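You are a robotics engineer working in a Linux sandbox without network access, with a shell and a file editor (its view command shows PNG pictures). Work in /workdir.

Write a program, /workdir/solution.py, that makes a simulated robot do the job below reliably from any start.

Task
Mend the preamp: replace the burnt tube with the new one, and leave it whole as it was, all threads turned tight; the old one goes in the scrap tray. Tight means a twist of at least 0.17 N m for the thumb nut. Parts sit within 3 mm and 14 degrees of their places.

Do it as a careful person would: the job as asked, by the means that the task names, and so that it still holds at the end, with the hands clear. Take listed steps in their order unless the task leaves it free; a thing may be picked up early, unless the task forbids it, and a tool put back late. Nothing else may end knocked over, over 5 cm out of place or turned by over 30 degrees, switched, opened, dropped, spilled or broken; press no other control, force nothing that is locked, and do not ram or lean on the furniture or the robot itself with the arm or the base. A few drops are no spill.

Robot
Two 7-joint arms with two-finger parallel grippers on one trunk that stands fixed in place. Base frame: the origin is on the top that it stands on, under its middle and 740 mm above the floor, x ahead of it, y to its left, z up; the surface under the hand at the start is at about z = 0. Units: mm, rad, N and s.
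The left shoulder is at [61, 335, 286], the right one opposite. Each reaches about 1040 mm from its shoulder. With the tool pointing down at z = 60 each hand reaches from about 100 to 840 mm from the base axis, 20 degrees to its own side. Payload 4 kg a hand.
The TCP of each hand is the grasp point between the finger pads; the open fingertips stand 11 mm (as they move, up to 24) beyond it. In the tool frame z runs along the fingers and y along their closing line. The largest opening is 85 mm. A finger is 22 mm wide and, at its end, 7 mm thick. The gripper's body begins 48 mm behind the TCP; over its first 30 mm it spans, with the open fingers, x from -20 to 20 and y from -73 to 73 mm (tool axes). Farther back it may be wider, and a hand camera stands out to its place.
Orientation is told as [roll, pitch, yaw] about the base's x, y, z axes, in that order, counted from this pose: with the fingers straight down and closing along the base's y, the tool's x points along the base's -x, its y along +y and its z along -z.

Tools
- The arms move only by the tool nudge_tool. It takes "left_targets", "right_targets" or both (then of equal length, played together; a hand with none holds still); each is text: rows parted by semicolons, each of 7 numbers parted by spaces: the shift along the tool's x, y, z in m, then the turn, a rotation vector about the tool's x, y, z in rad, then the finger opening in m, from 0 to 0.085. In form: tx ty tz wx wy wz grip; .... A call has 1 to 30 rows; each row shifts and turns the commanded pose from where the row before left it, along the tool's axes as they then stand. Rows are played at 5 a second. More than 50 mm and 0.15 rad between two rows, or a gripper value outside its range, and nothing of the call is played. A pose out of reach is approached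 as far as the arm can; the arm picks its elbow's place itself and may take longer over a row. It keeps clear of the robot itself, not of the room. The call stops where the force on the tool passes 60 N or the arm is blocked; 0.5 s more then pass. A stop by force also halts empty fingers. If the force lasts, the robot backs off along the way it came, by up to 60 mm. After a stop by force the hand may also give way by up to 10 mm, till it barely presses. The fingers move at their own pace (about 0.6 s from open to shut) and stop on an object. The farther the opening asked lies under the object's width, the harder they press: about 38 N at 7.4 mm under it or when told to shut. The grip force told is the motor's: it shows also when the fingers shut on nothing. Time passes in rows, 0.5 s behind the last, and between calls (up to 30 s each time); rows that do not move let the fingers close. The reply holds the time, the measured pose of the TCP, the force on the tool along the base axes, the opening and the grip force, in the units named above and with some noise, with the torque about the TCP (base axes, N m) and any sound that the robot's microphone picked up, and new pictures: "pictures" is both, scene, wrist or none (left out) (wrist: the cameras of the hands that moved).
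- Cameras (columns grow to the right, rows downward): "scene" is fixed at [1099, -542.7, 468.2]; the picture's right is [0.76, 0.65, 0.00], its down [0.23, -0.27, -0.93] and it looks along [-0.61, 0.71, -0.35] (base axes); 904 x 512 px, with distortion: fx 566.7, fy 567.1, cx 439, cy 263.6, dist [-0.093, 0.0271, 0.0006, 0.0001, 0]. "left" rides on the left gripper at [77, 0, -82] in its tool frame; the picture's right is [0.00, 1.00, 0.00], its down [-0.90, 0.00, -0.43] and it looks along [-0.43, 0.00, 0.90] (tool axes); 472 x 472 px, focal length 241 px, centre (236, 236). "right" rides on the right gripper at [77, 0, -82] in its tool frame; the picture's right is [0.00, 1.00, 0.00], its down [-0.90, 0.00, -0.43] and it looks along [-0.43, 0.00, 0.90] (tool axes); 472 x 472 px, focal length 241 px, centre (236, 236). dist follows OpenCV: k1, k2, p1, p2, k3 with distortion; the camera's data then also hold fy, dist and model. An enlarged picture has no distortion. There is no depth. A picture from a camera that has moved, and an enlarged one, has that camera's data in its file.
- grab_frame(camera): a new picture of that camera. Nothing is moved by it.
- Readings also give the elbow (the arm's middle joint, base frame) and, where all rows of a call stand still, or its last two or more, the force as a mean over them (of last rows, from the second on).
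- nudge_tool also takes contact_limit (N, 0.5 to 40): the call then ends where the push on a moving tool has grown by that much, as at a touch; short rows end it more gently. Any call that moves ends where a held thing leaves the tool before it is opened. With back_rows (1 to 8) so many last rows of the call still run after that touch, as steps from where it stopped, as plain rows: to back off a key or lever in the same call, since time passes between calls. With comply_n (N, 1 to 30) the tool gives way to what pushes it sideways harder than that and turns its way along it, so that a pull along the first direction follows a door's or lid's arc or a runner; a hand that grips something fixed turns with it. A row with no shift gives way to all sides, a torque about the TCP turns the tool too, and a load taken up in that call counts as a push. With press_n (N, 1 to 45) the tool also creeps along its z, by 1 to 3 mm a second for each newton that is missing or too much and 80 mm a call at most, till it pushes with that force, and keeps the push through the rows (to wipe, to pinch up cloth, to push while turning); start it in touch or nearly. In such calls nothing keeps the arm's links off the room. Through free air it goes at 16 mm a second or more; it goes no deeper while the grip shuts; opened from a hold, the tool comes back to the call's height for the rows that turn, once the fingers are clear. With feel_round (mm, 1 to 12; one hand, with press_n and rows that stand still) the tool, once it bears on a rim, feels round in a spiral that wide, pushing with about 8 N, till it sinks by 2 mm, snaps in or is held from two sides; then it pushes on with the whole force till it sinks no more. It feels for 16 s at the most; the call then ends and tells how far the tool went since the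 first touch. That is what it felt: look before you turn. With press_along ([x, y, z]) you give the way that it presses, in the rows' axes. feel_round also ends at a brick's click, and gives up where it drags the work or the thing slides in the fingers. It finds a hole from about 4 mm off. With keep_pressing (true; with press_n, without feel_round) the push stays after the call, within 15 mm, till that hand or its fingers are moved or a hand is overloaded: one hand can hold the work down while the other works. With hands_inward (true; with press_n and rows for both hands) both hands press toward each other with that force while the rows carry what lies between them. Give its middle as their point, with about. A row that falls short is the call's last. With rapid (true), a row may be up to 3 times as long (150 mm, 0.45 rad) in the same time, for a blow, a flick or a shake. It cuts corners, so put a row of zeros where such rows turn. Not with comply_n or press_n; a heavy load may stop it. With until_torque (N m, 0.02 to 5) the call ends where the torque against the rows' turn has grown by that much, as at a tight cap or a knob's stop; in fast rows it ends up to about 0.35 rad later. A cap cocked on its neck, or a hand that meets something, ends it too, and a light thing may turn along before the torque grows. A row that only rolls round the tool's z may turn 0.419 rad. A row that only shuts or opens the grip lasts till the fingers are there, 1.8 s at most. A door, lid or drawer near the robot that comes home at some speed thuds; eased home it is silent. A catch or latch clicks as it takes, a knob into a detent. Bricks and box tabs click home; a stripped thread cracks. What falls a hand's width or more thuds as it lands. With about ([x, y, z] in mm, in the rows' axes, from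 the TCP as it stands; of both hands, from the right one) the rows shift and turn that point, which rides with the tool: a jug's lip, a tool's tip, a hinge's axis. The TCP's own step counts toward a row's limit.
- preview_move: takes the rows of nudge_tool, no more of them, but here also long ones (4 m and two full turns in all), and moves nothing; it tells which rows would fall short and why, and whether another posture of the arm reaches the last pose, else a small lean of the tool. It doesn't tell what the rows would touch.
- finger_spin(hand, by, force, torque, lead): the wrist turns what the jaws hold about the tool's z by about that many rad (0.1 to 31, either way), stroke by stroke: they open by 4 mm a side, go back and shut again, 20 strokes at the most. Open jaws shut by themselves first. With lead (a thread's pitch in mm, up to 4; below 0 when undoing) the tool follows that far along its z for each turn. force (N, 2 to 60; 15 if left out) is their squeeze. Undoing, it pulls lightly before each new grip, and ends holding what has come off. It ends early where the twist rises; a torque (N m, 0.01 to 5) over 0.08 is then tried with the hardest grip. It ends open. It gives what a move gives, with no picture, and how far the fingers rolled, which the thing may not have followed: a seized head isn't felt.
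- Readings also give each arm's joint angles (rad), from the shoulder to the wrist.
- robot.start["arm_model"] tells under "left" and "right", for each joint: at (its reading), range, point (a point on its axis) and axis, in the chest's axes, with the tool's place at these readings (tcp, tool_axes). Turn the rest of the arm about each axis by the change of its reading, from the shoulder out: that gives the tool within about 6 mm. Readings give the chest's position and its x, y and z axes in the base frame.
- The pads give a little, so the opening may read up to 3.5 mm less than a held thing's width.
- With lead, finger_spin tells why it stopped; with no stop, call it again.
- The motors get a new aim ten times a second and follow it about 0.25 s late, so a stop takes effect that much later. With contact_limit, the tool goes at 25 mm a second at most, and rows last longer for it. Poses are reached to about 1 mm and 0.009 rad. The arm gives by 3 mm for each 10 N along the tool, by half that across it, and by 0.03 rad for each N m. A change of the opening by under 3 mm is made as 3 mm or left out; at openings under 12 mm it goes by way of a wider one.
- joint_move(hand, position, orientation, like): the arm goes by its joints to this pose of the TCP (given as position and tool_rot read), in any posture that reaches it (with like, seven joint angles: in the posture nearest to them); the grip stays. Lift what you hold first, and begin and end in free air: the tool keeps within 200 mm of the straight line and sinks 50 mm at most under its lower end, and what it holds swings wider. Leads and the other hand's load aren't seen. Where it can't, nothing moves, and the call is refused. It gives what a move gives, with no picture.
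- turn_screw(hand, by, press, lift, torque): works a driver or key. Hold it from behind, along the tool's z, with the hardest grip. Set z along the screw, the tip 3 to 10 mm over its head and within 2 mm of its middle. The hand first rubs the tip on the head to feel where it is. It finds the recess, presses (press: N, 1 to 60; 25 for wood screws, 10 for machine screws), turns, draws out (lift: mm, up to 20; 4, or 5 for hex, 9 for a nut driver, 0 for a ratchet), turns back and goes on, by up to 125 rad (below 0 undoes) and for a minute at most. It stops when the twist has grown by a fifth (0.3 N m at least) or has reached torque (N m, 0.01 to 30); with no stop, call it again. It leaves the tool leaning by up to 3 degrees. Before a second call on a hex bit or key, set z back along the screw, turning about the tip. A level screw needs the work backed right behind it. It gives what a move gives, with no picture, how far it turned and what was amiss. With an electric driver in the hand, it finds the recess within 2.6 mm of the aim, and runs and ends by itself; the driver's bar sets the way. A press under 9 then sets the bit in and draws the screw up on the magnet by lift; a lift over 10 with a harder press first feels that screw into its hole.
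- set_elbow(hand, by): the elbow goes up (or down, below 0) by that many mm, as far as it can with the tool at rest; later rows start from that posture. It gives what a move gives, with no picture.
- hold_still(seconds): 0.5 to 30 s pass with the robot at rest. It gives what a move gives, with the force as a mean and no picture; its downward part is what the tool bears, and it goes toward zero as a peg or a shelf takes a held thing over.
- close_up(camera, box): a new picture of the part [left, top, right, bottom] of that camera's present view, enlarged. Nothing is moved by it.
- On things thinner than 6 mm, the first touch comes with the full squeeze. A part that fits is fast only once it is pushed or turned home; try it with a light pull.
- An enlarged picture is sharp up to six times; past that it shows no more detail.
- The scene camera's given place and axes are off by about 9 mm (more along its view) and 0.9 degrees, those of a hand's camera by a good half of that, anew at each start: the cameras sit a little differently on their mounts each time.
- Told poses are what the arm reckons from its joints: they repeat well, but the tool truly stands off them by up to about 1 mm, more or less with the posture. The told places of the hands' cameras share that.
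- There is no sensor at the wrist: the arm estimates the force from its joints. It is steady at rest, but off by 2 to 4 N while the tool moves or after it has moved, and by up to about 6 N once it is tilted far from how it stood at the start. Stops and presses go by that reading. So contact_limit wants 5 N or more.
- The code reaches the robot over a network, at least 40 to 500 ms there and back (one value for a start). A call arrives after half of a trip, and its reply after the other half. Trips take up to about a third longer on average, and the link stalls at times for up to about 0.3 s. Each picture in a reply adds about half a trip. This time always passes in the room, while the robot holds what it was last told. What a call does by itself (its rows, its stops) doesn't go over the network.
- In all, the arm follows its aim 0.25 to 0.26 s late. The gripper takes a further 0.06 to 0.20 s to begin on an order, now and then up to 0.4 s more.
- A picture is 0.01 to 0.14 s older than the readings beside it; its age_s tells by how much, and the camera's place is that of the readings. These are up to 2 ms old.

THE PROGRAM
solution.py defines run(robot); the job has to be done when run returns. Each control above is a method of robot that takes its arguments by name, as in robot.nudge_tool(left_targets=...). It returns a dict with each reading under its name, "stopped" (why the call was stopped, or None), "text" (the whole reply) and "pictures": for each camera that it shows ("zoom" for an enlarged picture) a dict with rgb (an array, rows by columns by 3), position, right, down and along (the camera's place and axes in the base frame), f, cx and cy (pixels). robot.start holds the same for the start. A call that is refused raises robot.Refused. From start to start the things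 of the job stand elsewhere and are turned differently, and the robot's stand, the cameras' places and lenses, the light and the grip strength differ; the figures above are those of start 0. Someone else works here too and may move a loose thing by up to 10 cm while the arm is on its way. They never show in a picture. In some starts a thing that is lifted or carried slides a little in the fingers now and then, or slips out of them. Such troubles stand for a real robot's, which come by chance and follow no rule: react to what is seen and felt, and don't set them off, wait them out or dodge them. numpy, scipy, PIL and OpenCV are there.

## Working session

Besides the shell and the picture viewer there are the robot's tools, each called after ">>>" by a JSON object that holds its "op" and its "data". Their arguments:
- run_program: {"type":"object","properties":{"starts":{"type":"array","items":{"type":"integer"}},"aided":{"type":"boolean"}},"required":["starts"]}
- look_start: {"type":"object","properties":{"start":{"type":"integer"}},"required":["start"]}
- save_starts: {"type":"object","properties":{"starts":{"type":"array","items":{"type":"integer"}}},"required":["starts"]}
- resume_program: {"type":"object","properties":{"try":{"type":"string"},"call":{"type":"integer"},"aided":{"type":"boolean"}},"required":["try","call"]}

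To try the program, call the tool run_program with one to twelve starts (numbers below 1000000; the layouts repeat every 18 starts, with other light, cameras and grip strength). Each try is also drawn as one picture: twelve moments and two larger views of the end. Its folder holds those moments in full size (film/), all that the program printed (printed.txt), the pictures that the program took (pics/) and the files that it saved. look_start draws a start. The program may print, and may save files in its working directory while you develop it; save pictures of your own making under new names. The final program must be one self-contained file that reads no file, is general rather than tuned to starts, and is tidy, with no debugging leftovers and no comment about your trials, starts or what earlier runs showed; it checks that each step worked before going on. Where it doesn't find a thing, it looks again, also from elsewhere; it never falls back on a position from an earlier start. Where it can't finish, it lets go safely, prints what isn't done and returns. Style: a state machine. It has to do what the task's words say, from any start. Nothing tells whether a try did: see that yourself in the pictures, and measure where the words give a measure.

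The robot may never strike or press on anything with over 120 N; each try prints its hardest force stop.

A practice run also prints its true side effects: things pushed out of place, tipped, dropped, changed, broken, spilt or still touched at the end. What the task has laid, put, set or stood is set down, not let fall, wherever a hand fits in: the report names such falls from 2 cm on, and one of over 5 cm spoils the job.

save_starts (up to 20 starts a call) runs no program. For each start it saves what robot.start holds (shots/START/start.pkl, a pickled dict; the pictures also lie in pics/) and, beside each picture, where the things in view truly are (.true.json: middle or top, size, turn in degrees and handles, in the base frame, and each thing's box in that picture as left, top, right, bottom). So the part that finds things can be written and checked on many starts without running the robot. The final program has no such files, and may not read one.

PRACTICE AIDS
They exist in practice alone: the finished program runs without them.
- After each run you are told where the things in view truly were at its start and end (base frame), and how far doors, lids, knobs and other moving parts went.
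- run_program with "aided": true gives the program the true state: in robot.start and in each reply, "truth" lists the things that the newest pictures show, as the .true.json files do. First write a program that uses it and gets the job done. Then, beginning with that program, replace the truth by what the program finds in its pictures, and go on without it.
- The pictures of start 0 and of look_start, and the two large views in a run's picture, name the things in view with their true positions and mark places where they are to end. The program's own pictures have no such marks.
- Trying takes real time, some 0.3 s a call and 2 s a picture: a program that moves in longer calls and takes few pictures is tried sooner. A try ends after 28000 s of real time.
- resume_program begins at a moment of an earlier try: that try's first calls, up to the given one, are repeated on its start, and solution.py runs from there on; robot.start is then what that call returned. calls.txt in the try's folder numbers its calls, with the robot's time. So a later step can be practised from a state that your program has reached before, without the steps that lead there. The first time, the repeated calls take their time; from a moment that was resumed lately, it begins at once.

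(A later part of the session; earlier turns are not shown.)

```bash
cd /workdir/dev && cat bench.py
```

```text
# ---------------------------------------------------------------- looking, planning and carrying

class Bench:
    """What is known of the things on the bench, and the means to find and move them."""

    def __init__(self, robot):
        self.rig = Rig(robot)
        self.arms = self.rig.arms
        self.preamp, self.block, self.tray = Preamp("preamp"), Block("tube holder"), Tray("scrap tray")
        self.cage = Cage("cage", "fitted")
        self.nuts = [Nut("right thumb nut", "tight", -1), Nut("left thumb nut", "tight", 1)]
        self.new, self.good = Tube("new tube", "loose"), Tube("good tube", "plugged")
        self.old = BurntTube("burnt tube", "plugged")
        self.things = [self.preamp, self.block, self.tray, self.cage, self.new, self.good, self.old] + self.nuts
        self.station = None

    # Obstacles

    def boxes(self, *ignored):
        return [box for thing in self.things if thing.frame and thing.status != "lost" and thing not in ignored
                for box in thing.boxes(thing.frame)]

    def furniture(self, sunk=0.0):
        """The table, the work board and the leaflet that leans behind it."""
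        table = Box(ORIGIN, (-2000, -2000, -100), (2000, 2000, -sunk))
        if self.station is None:
            return [table, Box(ORIGIN, (-2000, -2000, 0), (2000, 2000, 270))]
        return [table, Box(self.station, (-165, -260, -50), (175, 280, BOARD_TOP - sunk)),
                Box(self.station.moved((-205, 10, 0), (0, -0.5, 0)), (-60, -215, -30), (0, 215, 305))]

    def obstacles(self, *ignored):
        studs = [Stud.boxes(self.preamp.stud(side))[0] for side in (-1, 1) if self.preamp.frame]
        return self.furniture(2.5) + self.boxes(*ignored) + studs

    def floor(self, point):
        """The height of what a small thing would lie on at this place."""
        boxes = self.furniture()[:2] + [thing.boxes(thing.frame)[0] for thing in (self.preamp, self.tray) if thing.frame]
        tops = [box.frame(0, 0, box.high[2])[2] for box in boxes]
        return max(top for box, top in zip(boxes, tops) if box.distance(at_height(point, top - 1)) < 0)

    # Moving about

    def margin(self, arm, pose, opening, boxes, extra=None, lift=40.0):
        """How comfortable a working pose is; below zero it cannot be taken."""
        ease = arm.ease(pose, pose.lifted(lift))
        if ease < 0:
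            return ease - 50
        room = arm.room(pose, opening, boxes, extra)
        return 4 * min(room, 4.5) + (0.3 * min(ease, 50) if room > 0 else 0)

    def travel(self, arm, goal, grip=None):
        """Takes a hand up, across and down to a pose, as low as is safe, with the other hand at home."""
        for other in self.arms:
            if other is not arm and np.linalg.norm(other.aim.p - other.home.p) > 10:
                self.fly(other, other.home)
        self.fly(arm, goal, grip)

    def fly(self, arm, goal, grip=None):
        if arm.contorted() and not arm.load:
            arm.unwind()
        grip = arm.grip if grip is None else grip
        opening = arm.opening if arm.load else grip
        extra = np.vstack([arm.load.points(arm.hold) + slide * UP for slide in (0, 10)]) if arm.load else None
        boxes, routes = self.obstacles(), []
        for height in np.arange(min(arm.aim.p[2], goal.p[2]), 440, 12.0):
            up, over = arm.raised(arm.aim, height), arm.raised(goal, height)
            poses = [up] + arm.path(up, over, 20.0)
            room = min(arm.room(pose, opening, boxes, extra) for pose in poses)
            routes.append((min(room, arm.ease(*poses, passing=True) + 15), -height, up, over))
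            if routes[-1][0] > (16 if arm.load else 6):
                break
        margin, _, up, over = max(routes, key=lambda route: route[:2])
        if margin < 0:
            raise Trouble(f"there is no free way for the {arm.side} hand")
        if grip != arm.grip and up is not arm.aim:
            arm.move(up)
        arm.grip = grip
        arm.move(up, over, goal)

    def nearest_arm(self, point):
        """The arm at work if it reaches a place well, else the one that reaches it better."""
        def merit(arm):
            above = Frame(point + 130 * UP, hand_down(bearing(point - arm.shoulder)))
            return arm.ease(above) + 60 * (np.linalg.norm(arm.aim.p - arm.home.p) > 10)
        return max(self.arms, key=merit)

    def hover(self, arm, point, distance, roll=0.0, aside=0.0):
        """Brings the open hand's camera over a place."""
        boxes = self.obstacles()
        for extra in np.arange(0, 300, 15.0):
            pose = arm.vantage(point, distance + extra, roll).moved((aside, 0, 0))
            if arm.room(pose, WIDE_OPEN, boxes) > 10:
                break
        if arm.ease(pose) < 0:
            raise Trouble(f"the {arm.side} hand cannot look there")
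        self.travel(arm, pose, WIDE_OPEN)

    # Looking

    def locate(self, thing, views, guess, spread, reaches, about=None):
        """Fits a thing's outline near a guess; spread allows shifts and turns along the axes of about."""
        about = about or guess
        local, spread, others = about.inverse() @ guess, np.array(spread, float), self.boxes(thing)
        free = np.eye(6)[spread > 0]

        def place(values):
            return about.moved(*(values @ free).reshape(2, 3)) @ local

        values, share = fit(views, lambda values, view: thing.edges(view, place(values)).behind(view, others),
                            np.zeros(len(free)), spread[spread > 0], reaches)
        return place(values), share

    def best_fit(self, thing, view, guesses, spread, about=None):
        """Fits from the first guess, which is the likeliest, and unless that is good from the best of the others."""
        others = self.boxes(thing)

        def merit(frame, reach=thing.reaches[-1]):
            return support(view, thing.edges(view, frame).behind(view, others), reach) / view.scale(frame.p)

        fits = [self.locate(thing, [view], guesses[0], spread, thing.reaches, about)]
        if fits[0][1] < thing.good_share:
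            for guess in sorted(guesses[1:], key=lambda guess: -merit(guess, 3.0))[:thing.tries]:
                fits.append(self.locate(thing, [view], guess, spread, thing.reaches, about))
                if fits[-1][1] > 0.94:
                    break
        merits = [merit(frame) for frame, _ in fits]
        merits[0] += 0.15 * abs(merits[0])
        return fits[int(np.argmax(merits))]

    def candidates(self, thing, view, near, radius, count):
        """Free places near a point where a picture shows something like the thing at rest, best first."""
        found, others = [], self.boxes(thing)
        pitch = thing.grain * np.clip(radius / 100, 1 / 3, 1)
        for floor in thing.floors:
            for spot, score in search([view], thing.pattern(floor), near, radius, pitch, thing.turns,
                                      others + self.furniture()[2:], 6):
                frame = thing.resting(spot, self.floor)
                inside = thing.middle(frame) + 0.6 * (thing.points(frame, 6.0) - thing.middle(frame))
                free = thing is self.tray or all(box.distance(inside).min() > -1 for box in others)
                on_table = -200 < self.station.into(spot.p)[0] < 215
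                if score > thing.least_score and abs(self.floor(spot.p) - floor) < 20 and free and on_table:
                    found.append((score, frame))
        return [frame for _, frame in sorted(found, key=lambda entry: -entry[0])][:count]

    def recognise(self, thing, view, near, radius=25.0):
        """Fixes a thing's place if this close picture shows it near a point."""
        for guess in self.candidates(thing, view, near, radius, 1):
            frame, share = self.best_fit(thing, view, thing.variants(guess), thing.spread)
            if share > thing.least_share:
                thing.frame = frame
                return True
        return False

    def attempt(self, action, *arguments):
        """Tells whether an action worked."""
        try:
            action(*arguments)
            return True
        except Trouble as trouble:
            print(f"{action.__name__}: {trouble}")
            return False

    def look_at(self, point, distance):
        """A picture of a place from above."""
        arm = self.nearest_arm(point)
        self.hover(arm, point, distance)
        return arm.look()

    def look_down(self, point, distance, roll=0.0):
        """Brings a camera over a place; gives its arm, or None if neither gets there."""
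        for arm in sorted(self.arms, key=lambda arm: arm is not self.nearest_arm(point)):
            if not arm.load and self.attempt(self.hover, arm, point, distance, roll):
                return arm
        return None

    def find(self, thing, near):
        """Looks for a thing round a place and then all over the bench; gives the close picture of it."""
        before, thing.frame = thing.frame, None
        spots = [(0, -200), (0, 200), (110, 0), (0, -420), (0, 420), (-130, -150), (-130, 150), (170, -300), (170, 300)]
        spots = sorted((self.station(u, v, 20) for u, v in spots), key=lambda spot: np.linalg.norm(spot - near))
        try:
            for index, spot in enumerate([at_height(near, 20)] + spots):
                arm = self.look_down(spot, thing.survey_height, (0.0, 0.9, -0.9)[index % 3])
                for guess in self.candidates(thing, arm.look(), spot, 240, 2) if arm else []:
                    middle = thing.middle(guess)
                    arm = self.look_down(middle, 1.8 * thing.size)
                    view = arm and arm.look(middle, thing.size + 15)
                    if view and self.recognise(thing, view, middle):
                        return view
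            raise Trouble(f"the {thing.name} is nowhere to be seen")
        finally:
            thing.frame = thing.frame or before

    def see_preamp(self, view, reaches=(8, 5, 3, 1.5, 1, 0.7)):
        """Follows the preamp, which creeps under the work, with all that is mounted on it."""
        before = self.preamp.frame
        frame, share = self.locate(self.preamp, [view], before, (3, 3, 0, 0, 0, 0.02), reaches)
        if share < 0.45:
            self.preamp.status = "lost"
            raise Trouble("the preamp is not where it was")
        self.shift_preamp(frame)

    def shift_preamp(self, frame):
        shift = frame @ self.preamp.frame.inverse()
        for thing in self.things[3:]:
            if thing.frame and self.floor(thing.frame.p) == DECK:
                thing.frame = shift @ thing.frame
        self.preamp.frame = frame

    def see_load(self, arm, view):
        """Measures how the held thing sits in the fingers, as it may have slid."""
        thing = arm.load
        slides = [(0, 0, 0), *itertools.product(range(-15, 16, 5), range(-4, 21, 4), thing.tilts)]
        guesses = [view.tool.moved((x, 0, z), (0, tilt, 0)) @ arm.hold for x, z, tilt in slides]
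        frame, share = self.best_fit(thing, view, guesses, thing.play, view.tool)
        if share > thing.least_share:
            arm.hold = view.tool.inverse() @ frame

    def see_nut_on_stud(self, arm, nut, height, doubt):
        """Measures a nut together with the chassis and the cage under it; gives its top's height."""
        start = self.preamp.frame.moved((0, nut.side * STUD_SPAN, 0))
        view = arm.look(start(0, nut.side * 8, 72), 52)

        def places(values):
            stud = start.moved((*values[:2], 0), (0, 0, values[2]))
            preamp = stud.moved((0, -nut.side * STUD_SPAN, 0))
            return preamp, preamp.moved((*values[3:5], DECK)), stud.lifted(values[5])

        def outline(values, view):
            preamp, cage, top = places(values)
            return Edges.joined(self.preamp.edges(view, preamp).behind(view, self.cage.boxes(cage) + nut.boxes(top)),
                                self.cage.edges(view, cage).behind(view, nut.boxes(top)), nut.edges(view, top))

        values, _ = fit([view], outline, [0, 0, 0, 0, 0, height], [3, 3, 0.015, 0.5, 0.5, doubt],
                        (6, 4, 2.5, 1.5, 1, 0.6, 0.4))
        preamp, cage, top = places(values)
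        if self.locate(nut, [view], top, (0.2, 0.2, 0, 0, 0, 0), (0.5,))[1] < nut.least_share:
            raise Trouble(f"the {nut.name} is not seen on its stud")
        self.shift_preamp(preamp)
        self.cage.frame, nut.frame = cage, top
        return values[5]

    # Carrying

    def descend(self, arm, pose, slack=3.0):
        """Lowers the open hand round a thing, feeling its way."""
        arm.settle(pose.lifted(arm.aim.p[2] - pose.p[2]), 0.5)
        arm.feel(pose.p[2] - arm.aim.p[2], limit=9.0, step=4.0)
        if arm.tool.p[2] > pose.p[2] + slack:
            arm.move(pose.lifted(45))
            raise Trouble("something is in the way of the fingers")

    def lower(self, arm, places, clearance, slack, tolerance=0.4):
        """Feels the load down at one place after another, until it bears no higher than the slack allows."""
        for place in places:
            pose = arm.carrying(place)
            arm.settle(pose.lifted(clearance), tolerance)
            stopped = arm.feel(pose.p[2] - 6 - arm.aim.p[2])
            if arm.tool.p[2] < pose.p[2] + slack:
                return
            if "blocked" in stopped:
                break
            self.rise(arm, 4)
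        self.rise(arm, 25)
        raise Trouble(f"the {arm.load.name} does not go down into its place")

    def rise(self, arm, height):
        arm.move(arm.raised(arm.aim, arm.aim.p[2] + height), step=12.0)

    def best_place(self, arm, grasp, thing, frames, boxes):
        """Of these frames of a thing, the one where a grasp is most comfortable, after its margin."""
        margins = [self.margin(arm, (frame @ grasp).lifted(1), thing.gap(grasp), boxes) for frame in frames]
        return max(margins), frames[int(np.argmax(margins))]

    def room_for(self, arm, frames):
        """The best of these frames for the load as it now sits in the fingers; None if the arm fits at none."""
        boxes, raised = self.obstacles(), [frame.lifted(4) for frame in frames]
        margin, frame = self.best_place(arm, arm.hold.inverse(), arm.load, raised, boxes) if frames else (-1, None)
        return frame.lifted(-4) if margin >= 0 else None

    def plan_carry(self, thing, grasps, sources, targets):
        """The best arm, grasp, first frame and last frame to take a thing from one place to another."""
        boxes, plans = self.obstacles(thing), []
        for arm, (drawback, grasp) in itertools.product(self.arms, grasps if targets else []):
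            first, source = self.best_place(arm, grasp, thing, sources, boxes)
            last, target = self.best_place(arm, grasp, thing, targets, boxes) if first >= 0 else (first, None)
            if last >= 0:
                plans.append((min(first, last) + 0.1 * (first + last) - drawback, arm, grasp, source, target))
        return max(plans, key=lambda plan: plan[0])[1:] if plans else None

    def handy_beds(self, thing, slants, targets, beds):
        """Those places to lay a thing from which one grasp takes it on to a target."""
        boxes = self.obstacles(thing)
        ways = [(arm, grasp) for arm, (_, grasp) in itertools.product(self.arms, thing.grasps(slants))
                if self.best_place(arm, grasp, thing, targets, boxes)[0] > 15]
        return [bed for bed in beds if any(self.best_place(*way, thing, [bed], boxes)[0] > 15 for way in ways)]
```

```bash
cd /workdir/dev && cat things.py
```

```text
# ---------------------------------------------------------------- the things of the job

BOARD_TOP, DECK, BLOCK_TOP = 9.0, 63.0, 25.0
STUD_SPAN, STUD_TOP, SOCKET_SPAN, SOCKET_TOP = 94.0, 80.0, 25.0, 66.0
FLANGE, CAGE_HEIGHT, NUT_HEIGHT = 3.0, 86.0, 15.0
BASE_RADIUS, BASE_HEIGHT, GLASS_RADIUS, GLASS_HEIGHT = 15.3, 20.0, 14.0, 58.5
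TUBE_HEIGHT, SPIGOT = 71.5, 12.0
NUT_GAP, TUBE_GAP, CAGE_GAP, WIDE_OPEN = 32.0, 37.0, 68.0, 85.0
SQUARE = math.pi / 2
BOARD_COLOUR = vec(154, 106, 87)


def patch(low, high, z, pitch):
    """Level points that fill a rectangle."""
    return np.unique(Box(ORIGIN, (*low, z), (*high, z)).points(pitch), axis=0)


def border(low, high, z, pitch):
    return rectangle(ORIGIN, low, high, z, ANY, pitch).points


def circle(radius, z, count):
    return ring(ORIGIN, radius, z, ANY, count).points


def side_grasp(slant, camera, depth, along):
    """The tool in a round thing's frame, coming from its x side at a slant to the axis.

    The camera stands toward the thing's top (1) or foot (-1). The fingertips end this deep
    beyond the axis, short of the far side, so the thing can be laid down.
    """
    sine, cosine = math.sin(slant), math.cos(slant)
    return Frame((23.5 * sine + 11 * abs(cosine) - depth, 0, along),
                 axes(camera * vec(-cosine, 0, sine), vec(-sine, 0, -cosine)))


class Thing:
    """Something on the bench: its shape, where it was last seen, and how far the job is with it."""
    size, width, height = 50.0, None, 0.0
    floors, grain, turns = [BOARD_TOP], 4.0, np.radians(np.arange(0, 180, 7.5))
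    survey_height, least_score, least_share, good_share = 240.0, 0.3, 0.5, 0.76
    spread, reaches = (4, 4, 0, 0, 0, 0.1), (6, 4, 2.5, 1.5, 1, 0.7)
    play, tilts, tries = None, [0.0], 14

    def __init__(self, name, status=None):
        self.name, self.status, self.frame = name, status, None

    def middle(self, frame):
        box = self.boxes(frame)[0]
        return frame.out((box.low + box.high) / 2)

    def points(self, frame, pitch=25.0):
        return np.vstack([box.points(pitch) for box in self.boxes(frame)])

    def span(self, grasp):
        """Its width between the fingers in this grasp."""
        return self.width

    def gap(self, grasp, leeway=9.5):
        return min(self.span(grasp) + leeway, WIDE_OPEN)

    def variants(self, frame):
        """Frames that a rough search may confuse with this one."""
        return [frame]

    def resting(self, spot, floor):
        """Its frame when it rests at a level frame that the search has found; floor tells the heights there."""
        return spot.lifted(floor(spot.p) + self.height)


class Preamp(Thing):
    """Its frame lies at table height midway between the studs, with x toward the knobs."""
    size = 170.0
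    turns = np.radians(np.arange(0, 360, 6.0))

    def boxes(self, frame):
        return [Box(frame, (-119.8, -124.6, BOARD_TOP), (49.8, 124.6, DECK)),
                Box(frame, (-116, -112, DECK), (-62, 112, 114)),
                Box(frame, (50, -112, 22), (65, -58, 50))]

    def edges(self, view, frame):
        chassis, *fittings = self.boxes(frame)
        return silhouette(view, chassis, BRIGHT, 7.0).behind(view, fittings)

    def pattern(self, z):
        return [(border((-45, -116), (42, 116), z + DECK, 25.0), "cream white wood"),
                (np.vstack([patch((-102, y), (-78, y + 44), z + 110, 22.0) for y in (-95, 48)]), "grey black"),
                (border((-145, -150), (80, 150), z + 30, 25.0), "brown red")]

    def stud(self, side):
        return self.frame.moved((0, side * STUD_SPAN, STUD_TOP))

    def socket(self, side):
        return self.frame.moved((0, side * SOCKET_SPAN, SOCKET_TOP))


class Cage(Thing):
    """Its frame lies in the middle of its foot, with y along the flanges."""
    size, width, grain, floors = 120.0, 50.0, 6.0, [BOARD_TOP, DECK]
    play, tilts = (3, 0.3, 3, 0.005, 0.04, 0.01), [-0.1, 0.0, 0.1]

    def boxes(self, frame):
        return [Box(frame, (-25, -55, 0), (25, 55, CAGE_HEIGHT)), Box(frame, (-14, -108, 0), (14, 108, FLANGE))]

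    def edges(self, view, frame):
        body, flanges = self.boxes(frame)
        return Edges.joined(silhouette(view, body, DARK, 8.0).behind(view, [flanges]),
                            silhouette(view, flanges, DARK, 4.0).behind(view, [body]))

    @staticmethod
    def top_grasps(lean=0.0):
        """Grasps across its top with the camera toward either end."""
        middle = (0, 0, CAGE_HEIGHT - 10 + 10 * max(lean - 0.3, 0))
        return [Frame(middle, hand_down(end) @ turn((0, lean, 0))) for end in (SQUARE, -SQUARE)]

    def pattern(self, z):
        grille, around = patch((-21, -51), (21, 51), z + CAGE_HEIGHT, 10.0), border((-23, -117), (23, 117), z, 7.0)
        return [(grille, "black grey"), (grille, "black grey brown"), (around[abs(around[:, 1]) > 100], "not black grey"),
                (np.vstack([patch((-10, y), (10, y + 30), z + FLANGE, 10.0) for y in (-104, 74)]), "black grey")]


class Nut(Thing):
    """Its frame lies in the middle of its top face; the other face has a collar."""
    size, width, height = 24.0, 24.6, NUT_HEIGHT
    floors, grain, turns, survey_height = [BOARD_TOP, DECK], 3.0, [0.0], 190.0
    least_score, good_share, reaches = 0.38, 0.9, (3.5, 2.5, 1.5, 1, 0.6, 0.4)
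    spread, play = (4, 4, 4, 0.15, 0.15, 0), (2, 0.3, 1, 0, 0.05, 0)

    def __init__(self, name, status, side):
        super().__init__(name, status)
        self.side = side

    @property
    def astray(self):
        return self.status in ("lost", "loose")

    @property
    def tries(self):
        return 200 if self.astray else 14

    @property
    def least_share(self):
        return 0.65 if self.astray else 0.5

    def boxes(self, frame):
        return [Box(frame, (-12.5, -12.5, -NUT_HEIGHT), (12.5, 12.5, 0))]

    def edges(self, view, frame):
        eye = unit(frame.into(view.eye) + 6 * UP)[2]
        top = Edges.joined(ring(frame, 12.05, 0.0, ANY), ring(frame, 3.33, 0.0, DARK, 32))
        if not self.astray and frame.R[2, 2] > 0.9:
            return top
        foot = Edges.joined(ring(frame, 12.05, -12.0, ANY), ring(frame, 8.4, -NUT_HEIGHT, ANY),
                            ring(frame, 4.1, -NUT_HEIGHT, ANY, 24))
        rims = [rim(view, frame, 12.4, -0.3, 1, ANY), rim(view, frame, 12.4, -11.7, -1, ANY),
                rim(view, frame, 8.4, -NUT_HEIGHT, -1, ANY)]
        for part, seen in zip([top, foot] + rims, (eye > 0.2, eye < -0.2, eye <= 0.2, eye >= -0.2, abs(eye) < 0.2)):
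            part.seen &= seen
        return Edges.joined(top, foot, *rims, flanks(view, frame, 12.45, -11.5, -0.5, ANY, 6))

    @staticmethod
    def tipped(foot, tilt, yaw):
        """Its frame when it rests on a place with its axis tilted from upright toward a bearing."""
        R = yawed(yaw + math.pi) @ turn((0, -tilt, 0))
        return Frame(foot + (12.5 * math.sin(tilt) + 7.5 * abs(math.cos(tilt))) * UP + 7.5 * R[:, 2], R)

    def variants(self, frame):
        foot = frame.lifted(-NUT_HEIGHT)
        poses = [(0, 0), (math.pi, 0), *itertools.product([math.pi / 2], np.radians(np.arange(0, 360, 30)))]
        leaning = itertools.product((0.6, 2.5), np.radians(np.arange(0, 360, 45)))
        return ([self.tipped(spot.p, *pose) for pose in poses for spot in near_by(foot, 4.0) + near_by(foot, 7.0, 0.5)[1:]]
                + [self.tipped(foot.p, *pose) for pose in leaning])

    def grasps(self, slants):
        """Side grasps, with their drawbacks, whose fingertips keep short of the farther face."""
        for slant, camera in itertools.product(slants, (1, -1)):
            clear = 23.5 * abs(math.cos(slant)) + 11 * math.sin(slant) + 1
            along = clear - NUT_HEIGHT if slant < 1.6 else -clear
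            yield 0.5 * slants.index(slant), side_grasp(slant, camera, 11.4, along)

    def span(self, grasp):
        axial = min(abs(grasp.R[2, 1]), 1.0)
        return NUT_HEIGHT if axial > 0.99 else self.width * math.sqrt(1 - axial ** 2) + 11 * axial

    def tight_grasps(self):
        """Grasps from all sides with the pads' ends and edges, for a nut that lies close to something."""
        for slant, camera in itertools.product(np.linspace(0, math.pi, 17), (1, -1)):
            twists = (0, 0.45, -0.45, 0.85, -0.85, SQUARE) if math.sin(slant) > 0.8 else (0,)
            for twist, aside, beyond in itertools.product(twists, (0, 7, -7), (8, 3)):
                middle = Frame((0, 0, -6.5), side_grasp(SQUARE, camera, 0, 0).R @ yawed(twist))
                grasp = middle.moved((0, 0, 0), (0, slant - SQUARE, 0)).moved((aside, 0, beyond - 23.5))
                yield 0.5 * (abs(aside) - beyond) + 2 * abs(math.sin(2 * twist)), grasp

    def pattern(self, z):
        return [(circle(11.0, z + NUT_HEIGHT, 16), "brass"), (circle(11.0, z, 16), "brass"),
                (circle(18.0, z + NUT_HEIGHT / 2, 16), "not brass"), (circle(24.0, z + NUT_HEIGHT / 2, 16), "not brass")]


class Stud(Thing):
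    """Its frame lies in the middle of its tip."""
    size = 14.0

    @staticmethod
    def boxes(frame):
        return [Box(frame, (-3, -3, DECK - STUD_TOP), (3, 3, 0))]

    def edges(self, view, frame):
        return Edges.joined(ring(frame, 2.1, 0.0, BRIGHT, 24), flanks(view, frame, 3.0, -12.0, -3.0, BRIGHT))


class Tube(Thing):
    """Its frame lies under its base, with z toward the dome and x toward the key once that is seen."""
    size, width = 55.0, 28.0
    floors, turns = [BOARD_TOP, DECK], np.radians(np.arange(0, 360, 10.0))
    least_score, least_share = 0.22, 0.53
    spread, play, tilts = (1.5, 4, 4, 0.2, 0.06, 0), (3, 0.3, 3, 0.01, 0.1, 0.01), np.linspace(-0.3, 0.3, 7)
    reaches, glass, cap = (6, 4, 2.5, 1.5, 1.3), COOL, DARK
    # Circles round the axis: radius, height, contrast toward the dome, and the steepness of sight that shows them.
    bands = [(BASE_RADIUS, BASE_HEIGHT, BRIGHT, -1, 0.45), (BASE_RADIUS, 18.3, DARK, 0.45, 1),
             (11.8, 19.0, BRIGHT, 0.75, 1), (12.3, 27.0, BRIGHT, -1, 1), (13.8, 53.5, DARK, -1, 1)]

    def boxes(self, frame):
        return [Box(frame, (-14.5, -14.5, 0), (14.5, 14.5, TUBE_HEIGHT)), Box(frame, (-6, -6, -SPIGOT), (6, 6, 0))]

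    def edges(self, view, frame):
        eye = unit(frame.into(view.eye) - BASE_HEIGHT * UP)
        base, glass, cap = (COOL, self.glass, self.cap) if abs(frame.R[2, 2]) < 0.5 else (DARK, ANY, ANY)
        parts = [flanks(view, frame, BASE_RADIUS, 0.0, BASE_HEIGHT, base),
                 rim(view, frame, BASE_RADIUS, 0.0, -1, DARK, 32),
                 flanks(view, frame, GLASS_RADIUS, BASE_HEIGHT + 3, GLASS_HEIGHT, glass, 10),
                 dome(view, frame, GLASS_RADIUS, GLASS_HEIGHT, cap)]
        for radius, height, contrast, flattest, steepest in self.bands:
            arc = ring(frame, radius, height, contrast, 32)
            arc.seen &= (arc.inward @ frame.R @ unit(at_height(eye, 0)) < -0.4) & (flattest < eye[2] <= steepest)
            arc.inward = frame.R[:, 2] + (eye[2] > 0.45) * arc.inward
            parts.append(arc)
        return Edges.joined(*parts)

    def pattern(self, z):
        return [(patch((-27, -11), (-12, 11), z + 14, 5.0), "black"),
                (patch((-5, -7), (34, 7), z + 14, 5.0), "grey black"),
                (border((-44, -20), (46, 20), z + 14, 6.0), "not grey black")]

    def variants(self, frame):
        flipped = frame.moved((0, 0, TUBE_HEIGHT - SPIGOT), (math.pi, 0, 0))
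        shifts = [(0, 0), (0, -7), (0, 7), (4, 0), (-4, 0), (0, -14), (0, 14)]
        return [start.moved((0, across, along)) for start in (frame, flipped) for across, along in shifts]

    def resting(self, spot, floor):
        base, dome = (spot(x, 0, max(floor(spot.p), min(floor(spot(x, 0, 0)), BOARD_TOP)) + BASE_RADIUS) for x in (-28, 28))
        return Frame((base + dome) / 2, axes(UP, dome - base)).moved((0, 0, (SPIGOT - TUBE_HEIGHT) / 2))

    def keyed(self, view, frame):
        """The frame turned to the white stripe on the base, if the picture shows that."""
        angles = np.arange(0, 2 * math.pi, 2 * math.pi / 180)
        rings = np.array([frame.out(circle(BASE_RADIUS + 0.4, z, len(angles))) for z in (6, 9, 12, 15)])
        pale = np.median(view.colours(rings).min(axis=-1), axis=0)
        pale = (np.roll(pale, 1) + pale + np.roll(pale, -1)) / 3
        ridge = pale - np.maximum(np.roll(pale, 6), np.roll(pale, -6))
        facing = np.cos(angles - bearing(frame.into(view.eye))) > 0.5
        best = int(np.argmax(ridge * (facing & view.shows(rings).all(axis=0))))
        if ridge[best] < 45 or not facing[best]:
            return None
        steps = np.arange(-5, 6)
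        weights = np.clip(pale[(best + steps) % len(angles)] - (pale[best] - ridge[best] / 2), 0, None)
        return frame.moved((0, 0, 0), (0, 0, angles[1] * (best + steps @ weights / weights.sum())))

    def span(self, grasp):
        return TUBE_HEIGHT + SPIGOT if abs(grasp.R[2, 1]) > 0.7 else self.width

    def grasps(self, slants):
        """Side grasps with their drawbacks; the pads bear best deep down on the middle of the glass."""
        for slant, camera, along in itertools.product(slants, (1, -1), (40, 46, 34, 52, 27, 20, 14, 8)):
            for depth in (12.5, 5.0) if slant == SQUARE else (12.5,):
                grasp = side_grasp(slant, camera, depth, along)
                grasp.p[2] += grasp.p[0] / math.tan(slant)
                yield 0.1 * abs(along - 41) + 0.5 * slants.index(slant) + (12.5 - depth), grasp

    @staticmethod
    def end_grasps():
        """Grasps from the spigot to the dome, which need no room beside the tube."""
        for side, lean in itertools.product((1, -1), (0.0, 0.3, -0.3, 0.6, -0.6)):
            middle = Frame((0, 0, (TUBE_HEIGHT - SPIGOT) / 2 - 0.8), yawed(lean) @ axes(vec(0, side, 0), vec(-1, 0, 0)))
            yield 3 * abs(lean), middle.moved((0, 0, 4 - finger_length(WIDE_OPEN)))


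class BurntTube(Tube):
    """Its glass is sooty and its mirror has turned white."""
    glass, cap, least_score, good_share = DARK, ANY, 0.35, 0.62
    play, tilts = (3, 0.3, 3, 0.01, 0.02, 0.01), [0.0]
    bands = [(BASE_RADIUS, 18.3, DARK, 0.45, 1), (GLASS_RADIUS, 56.0, BRIGHT, -1, 1)]

    def pattern(self, z):
        return [(patch((-27, -11), (-12, 11), z + 14, 5.0), "black grey"),
                (patch((-5, -9), (20, 9), z + 14, 5.0), "not white cream wood red"),
                (patch((30, -7), (36, 7), z + 14, 5.0), "white cream"),
                (border((-44, -20), (46, 20), z + 14, 6.0), "not grey black")]


class Block(Thing):
    """The wooden holder on the board; its frame lies at the mouth of its hole."""
    size, least_score = 40.0, 0.55
    turns = np.radians(np.arange(0, 90, 7.5))

    def boxes(self, frame):
        return [Box(frame, (-25, -25, BOARD_TOP - BLOCK_TOP), (25, 25, 0))]

    def edges(self, view, frame):
        return Edges.joined(rectangle(frame, (-25, -25), (25, 25), 0.0, BRIGHT, 5.0), ring(frame, 11.0, 0.0, DARK, 24))

    def pattern(self, z):
        return [(border((-22, -22), (22, 22), BLOCK_TOP, 5.0), "wood cream white brass"),
                (circle(5.0, BLOCK_TOP, 6), "brown black grey"),
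                (border((-30, -30), (30, 30), BLOCK_TOP, 6.0), "brown")]

    def resting(self, spot, floor):
        return spot.lifted(BLOCK_TOP)


class Tray(Thing):
    """Its frame lies in the middle of its floor, with x along its length."""
    size, height, grain, least_score, reaches = 85.0, 4.0, 5.0, 0.35, (6, 4, 2.5, 2)

    def boxes(self, frame):
        return [Box(frame, (-65, -50, -4), (65, 50, 0)),
                Box(frame, (-65, -50, 0), (-60, 50, 20)), Box(frame, (60, -50, 0), (65, 50, 20)),
                Box(frame, (-65, -50, 0), (65, -45, 20)), Box(frame, (-65, 45, 0), (65, 50, 20))]

    def edges(self, view, frame):
        return rectangle(frame, (-64.5, -49.2), (64.5, 49.2), 20.0, RED, 7.0, 10.0)

    def pattern(self, z):
        return [(border((-x, 15 - x), (x, x - 15), z + 22, 10.0), names)
                for x, names in ((55, "red"), (62, "red"), (67, "not red"), (74, "not red"))]


def lying(x, y, z, yaw):
    """The frame of a tube that lies with its middle here and its dome toward this bearing."""
    return Frame(vec(x, y, z), axes(UP, heading(yaw))).moved((0, 0, (SPIGOT - TUBE_HEIGHT) / 2))
```

```bash
cd /workdir/dev && cat arm.py
```

```text
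# ---------------------------------------------------------------- the arms

class Trouble(Exception):
    """A step did not work out; the state machine picks up from where things now are."""


Posture = collections.namedtuple("Posture", "stretch bend roll lean forearm")


class Rig:
    """The robot, its newest readings and what it has heard."""

    def __init__(self, robot):
        self.robot, self.readings, self.sounds = robot, dict(robot.start), []
        self.arms = [Arm(self, "right", -1.0), Arm(self, "left", 1.0)]

    def call(self, name, **arguments):
        try:
            reply = getattr(self.robot, name)(**arguments)
        except self.robot.Refused as refusal:
            for arm in self.arms:
                arm.aim = arm.tool
            raise Trouble(f"{name} was refused: {refusal}") from refusal
        self.readings.update(reply)
        self.sounds += re.findall("pop|snap", str(reply.get("heard", "")))
        return reply

    def listen(self):
        """The pops and snaps of tubes leaving and taking their sockets since it was last asked."""
        sounds, self.sounds = self.sounds, []
        return sounds


class Arm:
    UPPER, FORE, HAND = 421.0, 314.5, 310.0

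    def __init__(self, rig, side, sign):
        self.rig, self.side, self.sign = rig, side, sign
        self.shoulder = vec(61.0, 335.0 * sign, 286.0)
        self.home = Frame((520.0, 490.0 * sign, 350.0), hand_down(0.0))
        self.lens = rig.readings["pictures"][side]
        self.mount, self.gain = np.zeros(6), np.ones(3)
        self.aim, self.grip = self.tool, min(WIDE_OPEN, self.opening)
        self.load = self.hold = self.span = self.target = None
        self.regrasp = False

    def read(self, name):
        return self.rig.readings[self.side + "_" + name]

    @property
    def tool(self):
        return Frame(self.read("position"), Rotation.from_euler("xyz", self.read("tool_rot")).as_matrix() @ DOWN)

    @property
    def opening(self):
        return self.read("opening")

    def carrying(self, place):
        """The tool's pose that has the load at this place."""
        return place @ self.hold.inverse()

    # Reach

    def posture(self, pose):
        """How the arm stands at this pose with its elbow up."""
        span = pose(0, 0, -self.HAND) - self.shoulder
        stretch = np.linalg.norm(span)
        cosine = (self.FORE ** 2 + stretch ** 2 - self.UPPER ** 2) / (2 * self.FORE * stretch)
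        fore = turn(unit(np.cross(UP, span)) * math.acos(np.clip(cosine, -1, 1))) @ unit(span)
        hinge = np.cross(fore, pose.R[:, 2])
        roll = self.sign * math.atan2(-hinge @ pose.R[:, 0], -hinge @ pose.R[:, 1])
        lean = (span - self.FORE * fore) @ heading(bearing(span)) / self.UPPER
        return Posture(stretch, math.acos(np.clip(fore @ pose.R[:, 2], -1, 1)), roll, lean, fore)

    def ease(self, *poses, passing=False):
        """How far the hardest of these poses lies within reach, roughly in mm.

        A pose to work at also keeps off the wrist's stop and off an upright upper arm.
        """
        margins = []
        for stretch, bend, roll, lean, _ in map(self.posture, poses):
            margins += [722 - stretch, stretch - 280, 200 * (1.97 - bend), 200 * (bend - 0.25)]
            margins += [] if passing else [200 * (2.95 - abs(roll)), 200 * (lean - 0.1)]
        return min(margins)

    def raised(self, pose, height):
        """The pose lifted toward this height as far as the arm reaches, drawn in a little if need be."""
        for lift in np.arange(height - pose.p[2], 0, -10.0):
            lifted = pose.lifted(lift)
            inward = 1.2 * max(self.posture(lifted).stretch - 720, 0)
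            lifted.p -= inward * heading(bearing(pose.p - self.shoulder))
            if inward < 6 + 0.25 * lift and self.ease(lifted, passing=True) > 0:
                return lifted
        return pose

    def vantage(self, point, distance, roll=0.0):
        """A pose that points at a place from above, leaning no more than the reach asks."""
        away = bearing(point - self.shoulder)
        for lean in np.arange(0, 1.0, 0.15):
            R = turn(lean * np.cross(heading(away), UP)) @ hand_down(away + roll)
            pose = Frame(point - distance * R[:, 2], R)
            if self.ease(pose) > 10:
                break
        return pose

    def room(self, pose, opening, boxes, extra=None):
        """The least gap between these boxes and the hand, the forearm and extra points of the tool."""
        points = hand_points(round(opening))
        if extra is not None:
            points = np.vstack([points, extra])
        slack = 0.04 * np.linalg.norm(points - vec(0, 0, 20), axis=1)
        forearm = pose(0, 0, -self.HAND) - np.outer([0, 80, 160, 240], self.posture(pose).forearm)
        points, slack = np.vstack([pose.out(points), forearm]), np.append(slack, [70] * 4)
        return min((box.distance(points) - slack).min() for box in boxes)

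    # Rows

    def path(self, start, goal, step=35.0, arc=0.14):
        """Poses along a straight line, rolling the way round that spares the wrist's stop."""
        relative = start.R.T @ goal.R
        swing = np.cross(UP, relative[:, 2])
        swing *= math.acos(np.clip(relative[2, 2], -1, 1)) / max(np.linalg.norm(swing), 1e-9)
        twist = rotvec(turn(-swing) @ relative)[2]

        def between(share):
            return Frame(start.p + share * (goal.p - start.p), start.R @ turn(share * swing) @ yawed(share * twist))

        at_start = np.linalg.norm(rotvec(start.R.T @ self.tool.R)) < 0.3
        roll = self.read("joint angles")[6] if at_start else 0.0
        for share in np.linspace(0, 1, 9):
            roll += wrap(self.posture(between(share)).roll - roll)
        if abs(roll) > math.pi + 0.1:
            twist -= self.sign * math.copysign(2 * math.pi, roll)
        count = math.ceil(max(np.linalg.norm(goal.p - start.p) / step,
                              math.hypot(np.linalg.norm(swing), twist) / arc, 1))
        return [between(k / count) for k in range(1, count + 1)]

    def row(self, pose):
        """One row toward a pose, rounded as the robot rounds it; the aim follows."""
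        shift, spin = np.round(self.aim.into(pose.p), 1), np.round(rotvec(self.aim.R.T @ pose.R), 3)
        self.aim = self.aim.moved(shift, spin)
        return "%.4f %.4f %.4f %.3f %.3f %.3f %.4f" % (*(shift / 1000), *spin, self.grip / 1000)

    def line(self, goal, step=35.0, arc=0.14):
        return [self.row(pose) for pose in self.path(self.aim, goal, step, arc)]

    def roll(self, goal):
        """Quick rows round the tool's axis, which the robot allows only once that axis is lined up."""
        off = np.linalg.norm(self.aim.p - goal.p) + 200 * np.linalg.norm(self.aim.R[:, 2] - goal.R[:, 2])
        rows = self.line(Frame(goal.p, axes(self.aim.R[:, 0], goal.R[:, 2]))) if off > 0.7 else []
        return rows + self.line(goal, arc=0.41)

    def rest(self, count=1, grip=None):
        self.grip = self.grip if grip is None else grip
        return [self.row(self.aim) for _ in range(count)]

    def play(self, rows, **options):
        """Plays rows and tells why they were stopped, if they were."""
        stopped = None
        while rows and not stopped:
            targets = {self.side + "_targets": "; ".join(rows[:30])}
            stopped, rows = self.rig.call("nudge_tool", **targets, **options)["stopped"], rows[30:]
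        emptied = self.load and abs(self.opening - self.span) > 4.5
        if stopped or emptied:
            self.aim = self.tool
        if emptied:
            lost, self.load = self.load, None
            lost.frame, lost.status = self.tool @ self.hold, "lost"
            raise Trouble(f"the {lost.name} has left the fingers")
        return stopped

    # Moves

    def move(self, *poses, step=35.0):
        """Goes through free air and comes to rest; a second go takes out the drift of a long way."""
        for way, drift, slack in ((poses, 1.8, 15.0), (poses[-1:], 4.0, 4.0)):
            stopped = self.play([row for pose in way for row in self.line(pose, step)] + self.rest(1))
            off = self.tool.inverse() @ poses[-1]
            miss = max(np.linalg.norm(off.p), 100 * np.linalg.norm(rotvec(off.R)))
            if not stopped and miss < drift:
                return
            self.aim = self.tool
            if stopped or miss > slack:
                break
        raise Trouble(f"the {self.side} hand did not get to its pose: {stopped or 'it fell short'}")

    def contorted(self):
        """Whether the shoulder has swung into a posture that would soon meet a stop."""
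        swing, lean, twist = self.read("joint angles")[:3]
        return lean < 0 or max(abs(swing), abs(twist)) > 1.75

    def unwind(self):
        """Rises clear of everything and goes home by the joints, into the plain elbow-up posture."""
        self.aim = self.tool
        self.play(self.line(self.raised(self.aim, 400.0)) + self.rest(1))
        self.rig.call("joint_move", hand=self.side, position=self.home.lifted(50).p.tolist(),
                      orientation=[0.0, 0.0, math.pi], like=[-0.33, 0.6, 0.0, 0.9, 0.0, 1.6, 0.33])
        self.aim = self.tool
        self.move(self.home)

    def settle(self, pose, tolerance=0.4):
        """Goes to a pose near by and trims off what the joints' friction leaves."""
        self.move(pose, step=10.0)
        for _ in range(4):
            off = pose.p - self.tool.p
            if np.hypot(*off[:2]) < tolerance:
                break
            self.play(self.line(Frame(self.aim.p + at_height(off, 0), self.aim.R)) + self.rest(1))

    def feel(self, height, limit=7.0, step=1.5):
        """Goes straight up or down by this much, and tells what stopped it, if anything did."""
        return self.play(self.line(self.aim.lifted(height), step), contact_limit=limit) or ""

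        self.play(self.rest(1, opening) + self.rest(1))

    def seize(self, thing, target=None):
        """Shuts the fingers on a thing where it was last seen; with a target it is only to be set down there."""
        before, hold = self.grip, self.tool.inverse() @ thing.frame
        self.span = thing.span(hold.inverse())
        self.set_grip(max(self.span - 12, 0))
        if abs(self.opening - self.span) > 3.5:
            self.set_grip(before)
            raise Trouble(f"the fingers did not shut on the {thing.name}")
        hold.p[1] -= thing.middle(hold)[1]
        self.load, self.hold, self.target, self.regrasp = thing, hold, target, False
        thing.frame, thing.status = None, "held"

    def release(self, opening, status):
        thing, self.load = self.load, None
        thing.frame, thing.status = self.tool @ self.hold, status
        self.set_grip(opening)

    # Pictures

    def view(self, picture):
        return View(picture, self.tool, self.opening, self.mount, self.gain)

    def look(self, point=None, radius=None):
        """A picture from this hand: all of it, or the part within a radius of a place."""
        if point is None:
            return self.view(self.rig.call("grab_frame", camera=self.side)["pictures"][self.side])
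        whole = self.view(self.lens)
        size = min(whole.image.shape[:2])
        half = int(np.clip(radius * whole.scale(point), size / 12 + 1, size / 2))
        left, top = np.clip(whole.project(point) - half, 0, size - 2 * half).astype(int).tolist()
        box = [left, top, left + 2 * half, top + 2 * half]
        return self.view(self.rig.call("close_up", camera=self.side, box=box)["pictures"]["zoom"])
```

```bash
cd /workdir/dev && sed -n 288,380p job.py; cat tr.sh; cat hooks.py
```

```text
        tube.status = "scrapped" if in_tray and tube is self.old else "loose"

    def clear_hands(self):
        """Draws a hand that has lost its load straight up out of the way."""
        for arm in self.arms:
            if arm.aim.p[2] < 260:
                self.rise(arm, 45)

    # Thumb nuts

    def nut_pose(self, nut, height, roll=0.0):
        """The tool over a stud with its camera away from the cage, to grip a nut whose top is this high."""
        stud = self.preamp.stud(nut.side)
        return Frame(at_height(stud.p, height + NUT_GRIP), hand_down(stud.yaw + nut.side * math.pi / 2 + roll))

    def nut_arm(self, nut):
        poses = [self.nut_pose(nut, height, roll) for height in (SEATED, SEATED + 45) for roll in (-SWING, 0, SWING)]
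        return max(self.arms, key=lambda arm: arm.ease(*poses))

    def reach_nut(self, nut, height, doubt):
        """Brings the open fingers round a nut on its stud; gives the arm and the nut's height."""
        arm = self.nut_arm(nut)
        self.travel(arm, self.nut_pose(nut, height + 22), NUT_GAP + 4)
        self.see_preamp(arm.look(), (8, 5, 3, 1.5))
        height = self.see_nut_on_stud(arm, nut, height, doubt)
        arm.grip = NUT_GAP
        self.descend(arm, self.nut_pose(nut, height))
        return arm, height

    def strokes(self, arm, nut, height, way, count):
        """Turns a nut off (way 1) or on (-1) by short strokes that keep clear of the cage; ends gripping it."""
        for first in range(0, count, 3):
            rows = []
            for _ in range(min(3, count - first)):
                rows += arm.rest(1, NUT_GAP) + arm.roll(self.nut_pose(nut, height, -way * SWING))
                rows += arm.rest(1) + arm.rest(1, 0.0)
                height = max(height + way * STROKE_RISE, SEATED)
                rows += arm.roll(self.nut_pose(nut, height, way * SWING)) + arm.rest(1)
            if arm.play(rows) or abs(arm.opening - nut.width) > 2:
                arm.set_grip(NUT_GAP)
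                self.rise(arm, 25)
                raise Trouble(f"the {nut.name} could not be turned")
        return height

    def check_nut(self, arm, nut, height):
        """Lets go of a nut on its stud and measures its height."""
        arm.set_grip(NUT_GAP)
        arm.play(arm.roll(self.nut_pose(nut, height)) + arm.rest(2))
        return self.see_nut_on_stud(arm, nut, height, 1.5)

    def unscrew_nut(self, nut):
        arm, height = self.reach_nut(nut, nut.frame.p[2], 0.3 if nut.status == "tight" else 1.5)
        nut.status = "threaded"
        for _ in range(14):
            count = int(np.clip(math.ceil((SEATED + 5.8 - height) / STROKE_RISE), 3, 12))
            height = self.check_nut(arm, nut, self.strokes(arm, nut, height, 1, count))
            if height > SEATED + 4.5:
                pose = self.nut_pose(nut, height + NUT_HOLD - NUT_GRIP)
                arm.settle(pose, 0.6)
                arm.seize(nut)
                low = arm.tool.p[2]
                arm.play(arm.line(arm.aim.lifted(3.5)) + arm.rest(2))
                if arm.tool.p[2] - low > 2.2 and not arm.feel(12.0, limit=9.0, step=3.0):
                    return
                arm.move(pose)
                arm.release(NUT_GAP, "threaded")
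        raise Trouble(f"the {nut.name} does not come off")

    def nut_grasps(self, top):
        return [Frame(top + NUT_HOLD * UP, hand_down(self.preamp.frame.yaw + angle))
                for angle in np.radians(np.arange(0, 360, 30))]

    def nut_grasp(self, nut, top):
        """The best grasp on an upright nut by the arm that works its stud; None if there is no room for one."""
        arm, boxes, yaw = self.nut_arm(nut), self.obstacles(nut), self.nut_pose(nut, SEATED).yaw
        margins = {pose: self.margin(arm, pose.lifted(4), NUT_GAP, boxes) for pose in self.nut_grasps(top)}
        return max((pose for pose in margins if margins[pose] >= 0), default=None,
                   key=lambda pose: min(margins[pose], 15) - abs(wrap(pose.yaw - yaw)))

    def park_nut(self, arm):
        nut = arm.load
        boxes = self.obstacles()
        spots = [(35, 110), (-38, 105), (35, 85), (90, 160), (-100, 160)]
        options = []
        for rank, (u, v) in enumerate(spots):
            spot = self.preamp.frame(u, v * nut.side, 0)
            for pose in self.nut_grasps(at_height(spot, self.floor(spot) + NUT_HEIGHT)):
                away = abs(wrap(pose.yaw - arm.aim.yaw))
                margin = self.margin(arm, pose.lifted(4), NUT_GAP, boxes, nut.points(arm.hold) - 3 * UP)
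                options.append((min(margin, 15) - 2 * rank - away, pose))
        pose = max(options, key=lambda option: option[0])[1]
        self.travel(arm, pose.lifted(20))
        self.see_load(arm, arm.look(nut.middle(arm.tool @ arm.hold), 35))
#!/bin/bash
awk -v a=$2 -v b=$3 '{n=substr($1,2)+0; if (n>=a && n<=b) print}' /workdir/runs/$1/trace.txt | sed 's/nudge_tool//; s/the force on the tool changed by as much as was asked/touch/' | cut -c1-${4:-200}; echo


# ======== dev hooks
import pickle, os, time, traceback, json
np.set_printoptions(precision=1, suppress=True, linewidth=170)
_log = open('log.txt', 'w')
_trace = open('trace.txt', 'w')
_n = [0, 0]
def _say(*a):
    print(*a, file=_log); _log.flush()
def _draw(view, edges, reach):
    im = view.image.astype(np.uint8)[:, :, ::-1].copy()
    px, n, miss, step, seen, band = edge_offsets(view, edges, reach)
    for q, m, s, ok in zip(px, miss, step, seen):
        if ok: cv2.circle(im, (int(q[0] * 16), int(q[1] * 16)), 18, (0, 255, 0) if s > 8 and abs(m) < 0.5 * band else (255, 0, 255), -1, cv2.LINE_AA, 4)
    return im
_fit = fit
def fit(views, outline, guess, spread, reaches, **k):
    v, s = _fit(views, outline, guess, spread, reaches, **k)
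    import sys
    f = sys._getframe(1); who = f.f_code.co_name
    if who == 'locate':
        if f.f_back.f_code.co_name == 'best_fit': return v, s
        who = f.f_back.f_code.co_name + ':' + f.f_locals['thing'].name.replace(' ', '_')
    _n[1] += 1
    im = _draw(views[-1], outline(v, views[-1]), reaches[-1])
    cv2.putText(im, '%.2f' % s, (4, 465), 0, 0.6, (0, 255, 255), 2)
    cv2.imwrite('f%03d_%s.jpg' % (_n[1], who.replace(':', '-')), im)
    _say('   fit%03d v%03d %s %.2f' % (_n[1], getattr(views[-1], 'n', -1), who, s), np.array2string(v * np.where(np.array(spread) < 0.25, 57.3, 1), precision=2))
    return v, s
_best = Bench.best_fit
def best_fit(self, thing, view, guesses, spread, about=None):
    import sys
    frame, s = _best(self, thing, view, guesses, spread, about)
    who = sys._getframe(1).f_code.co_name + ':' + thing.name.replace(' ', '_'); _n[1] += 1
    im = _draw(view, thing.edges(view, frame).behind(view, self.boxes(thing)), thing.reaches[-1])
    cv2.putText(im, '%.2f' % s, (4, 465), 0, 0.6, (0, 255, 255), 2)
    cv2.imwrite('f%03d_%s.jpg' % (_n[1], who.replace(':', '-')), im)
    a = about or guesses[0]; d = a.into(thing.middle(frame)) - a.into(thing.middle(guesses[0]))
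    _say('   fit%03d v%03d %s %.2f' % (_n[1], getattr(view, 'n', -1), who, s), d, np.degrees(a.R.T @ rotvec(frame.R @ guesses[0].R.T)), 'SLID' if about and np.linalg.norm(d) > 4 else '')
    return frame, s
Bench.best_fit = best_fit
_look = Arm.look
def look(self, *a):
    v = _look(self, *a); _n[0] += 1; v.n = _n[0]
    r = self.rig.readings
    pickle.dump(dict(rgb=v.image.astype(np.uint8), f=v.f, cx=v.centre[0] + .5, cy=v.centre[1] + .5, p=v.tool.p, R=v.tool.R, opening=self.opening, mount=self.mount, gain=self.gain, truth=r.get('truth'),
                     things={t.name: (t.frame.p, t.frame.R, t.status) for t in _job[0].things if t.frame}, hold=(self.hold.p, self.hold.R) if self.load else None), open('v%03d.pkl' % v.n, 'wb'))
    return v
Arm.look = look
_call = Rig.call
_calls = [0]
def call(self, name, **k):
    r = _call(self, name, **k); _calls[0] += 1
    if name not in ('grab_frame', 'close_up'):
        h = 'left' if 'left_targets' in k or k.get('hand') == 'left' else 'right'
        a = self.arms[h == 'left']; off = a.aim.inverse() @ a.tool
        print('c%d t%.1f' % (_calls[0], r['time_s']), name, h, len(k.get(h + '_targets', '').split(';')), {n: v for n, v in k.items() if 'targets' not in n}, 'p', a.tool.p, 'yaw %.2f tilt %.2f' % (a.tool.yaw, math.acos(min(1, -a.tool.R[2, 2]))), 'off', a.tool.p - a.aim.p, '%.3f' % np.linalg.norm(rotvec(off.R)), 'F', np.array(a.read('force')), 'Mz %.2f' % a.read('moment')[2], 'o', a.opening, 'g', a.read('grip_force'), 'j', np.array2string(np.array(a.read('joint angles')), precision=2), '|', r['text'].split('time_s')[0][:300].replace('\n', ' '), file=_trace); _trace.flush()
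    if r.get('stopped') or r.get('heard'):
        h = 'left' if 'left_targets' in k or k.get('hand') == 'left' else 'right'
        _say('   c%d' % _calls[0], h, np.array(r.get(h + '_position', 0)), np.array(r.get(h + '_force', 0)), r.get(h + '_opening'), 'HEARD %s' % r.get('heard') if r.get('heard') else '', (r.get('stopped') or '').replace('the force on the tool changed by as much as was asked', 'touch')[:110].split(';')[0])
    return r
Rig.call = call
_job = [None]
_next = Job.next_state
def next_state(self):
    _job[0] = self
    s = _next(self)
    _say('c%d t%.0f' % (_calls[0], self.rig.readings['time_s']), s and s[0].__name__, *([getattr(a, 'name', None) or getattr(a, 'side', a) for a in s[1:]] if s else []))
    try:
        rig = self.rig; robot, rig.robot = rig.robot, None
        import copyreg
        state = _freeze(self)
        pickle.dump(state, open('s%04d.pkl' % _calls[0], 'wb'))
    finally:
        rig.robot = robot
    return s
Job.next_state = next_state
def _freeze(job):
    def fz(o):
        if isinstance(o, Frame): return ('F', o.p, o.R)
        if isinstance(o, Thing): return ('T', job.things.index(o))
        if isinstance(o, Arm): return ('A', job.arms.index(o))
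        return ('V', o)
    plain = lambda o, skip: {k: fz(v) for k, v in vars(o).items() if k not in skip}
    return dict(job=plain(job, ('rig', 'arms', 'things', 'nuts')), things=[plain(t, ()) for t in job.things], arms=[plain(a, ('rig',)) for a in job.arms], calls=_calls[0])
def _thaw(job, s):
    def th(t): return Frame(t[1], t[2]) if t[0] == 'F' else job.things[t[1]] if t[0] == 'T' else job.arms[t[1]] if t[0] == 'A' else t[1]
    for o, d in [(job, s['job'])] + list(zip(job.things, s['things'])) + list(zip(job.arms, s['arms'])):
        for k, v in d.items(): setattr(o, k, th(v))
    _calls[0] = s['calls']
_init = Trouble.__init__
def _tinit(self, *a):
    _init(self, *a); _say('   !! c%d' % _calls[0], *a)
Trouble.__init__ = _tinit
def run(robot):
    global RESUME
    job = Job.__new__(Job)
    for (r_, c_), f_ in globals().get('CASES', {}).items():
        t_ = [float(l.split()[1]) for l in open('/workdir/runs/%s/calls.txt' % r_) if l.split()[0] == str(c_)][0]
        if abs(t_ - robot.start['time_s']) < 0.11:
            RESUME = '/workdir/runs/%s/s%04d.pkl' % (r_, c_); globals()['experiment'] = f_
    if RESUME:
        s = pickle.load(open(RESUME, 'rb'))
        robot.start['pictures'] = {h: s['arms'][i]['lens'][1] for i, h in enumerate(('right', 'left'))}
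    job.__init__(robot)
    if RESUME: _thaw(job, s)
    _job[0] = job
    try:
        (experiment(job) if 'experiment' in globals() else job.run())
    except Exception:
        _say(traceback.format_exc()); print(traceback.format_exc()[-600:])
    _say('end c%d t%.0f' % (_calls[0], job.rig.readings['time_s']), [(t.name, t.status) for t in job.things[3:]])
```

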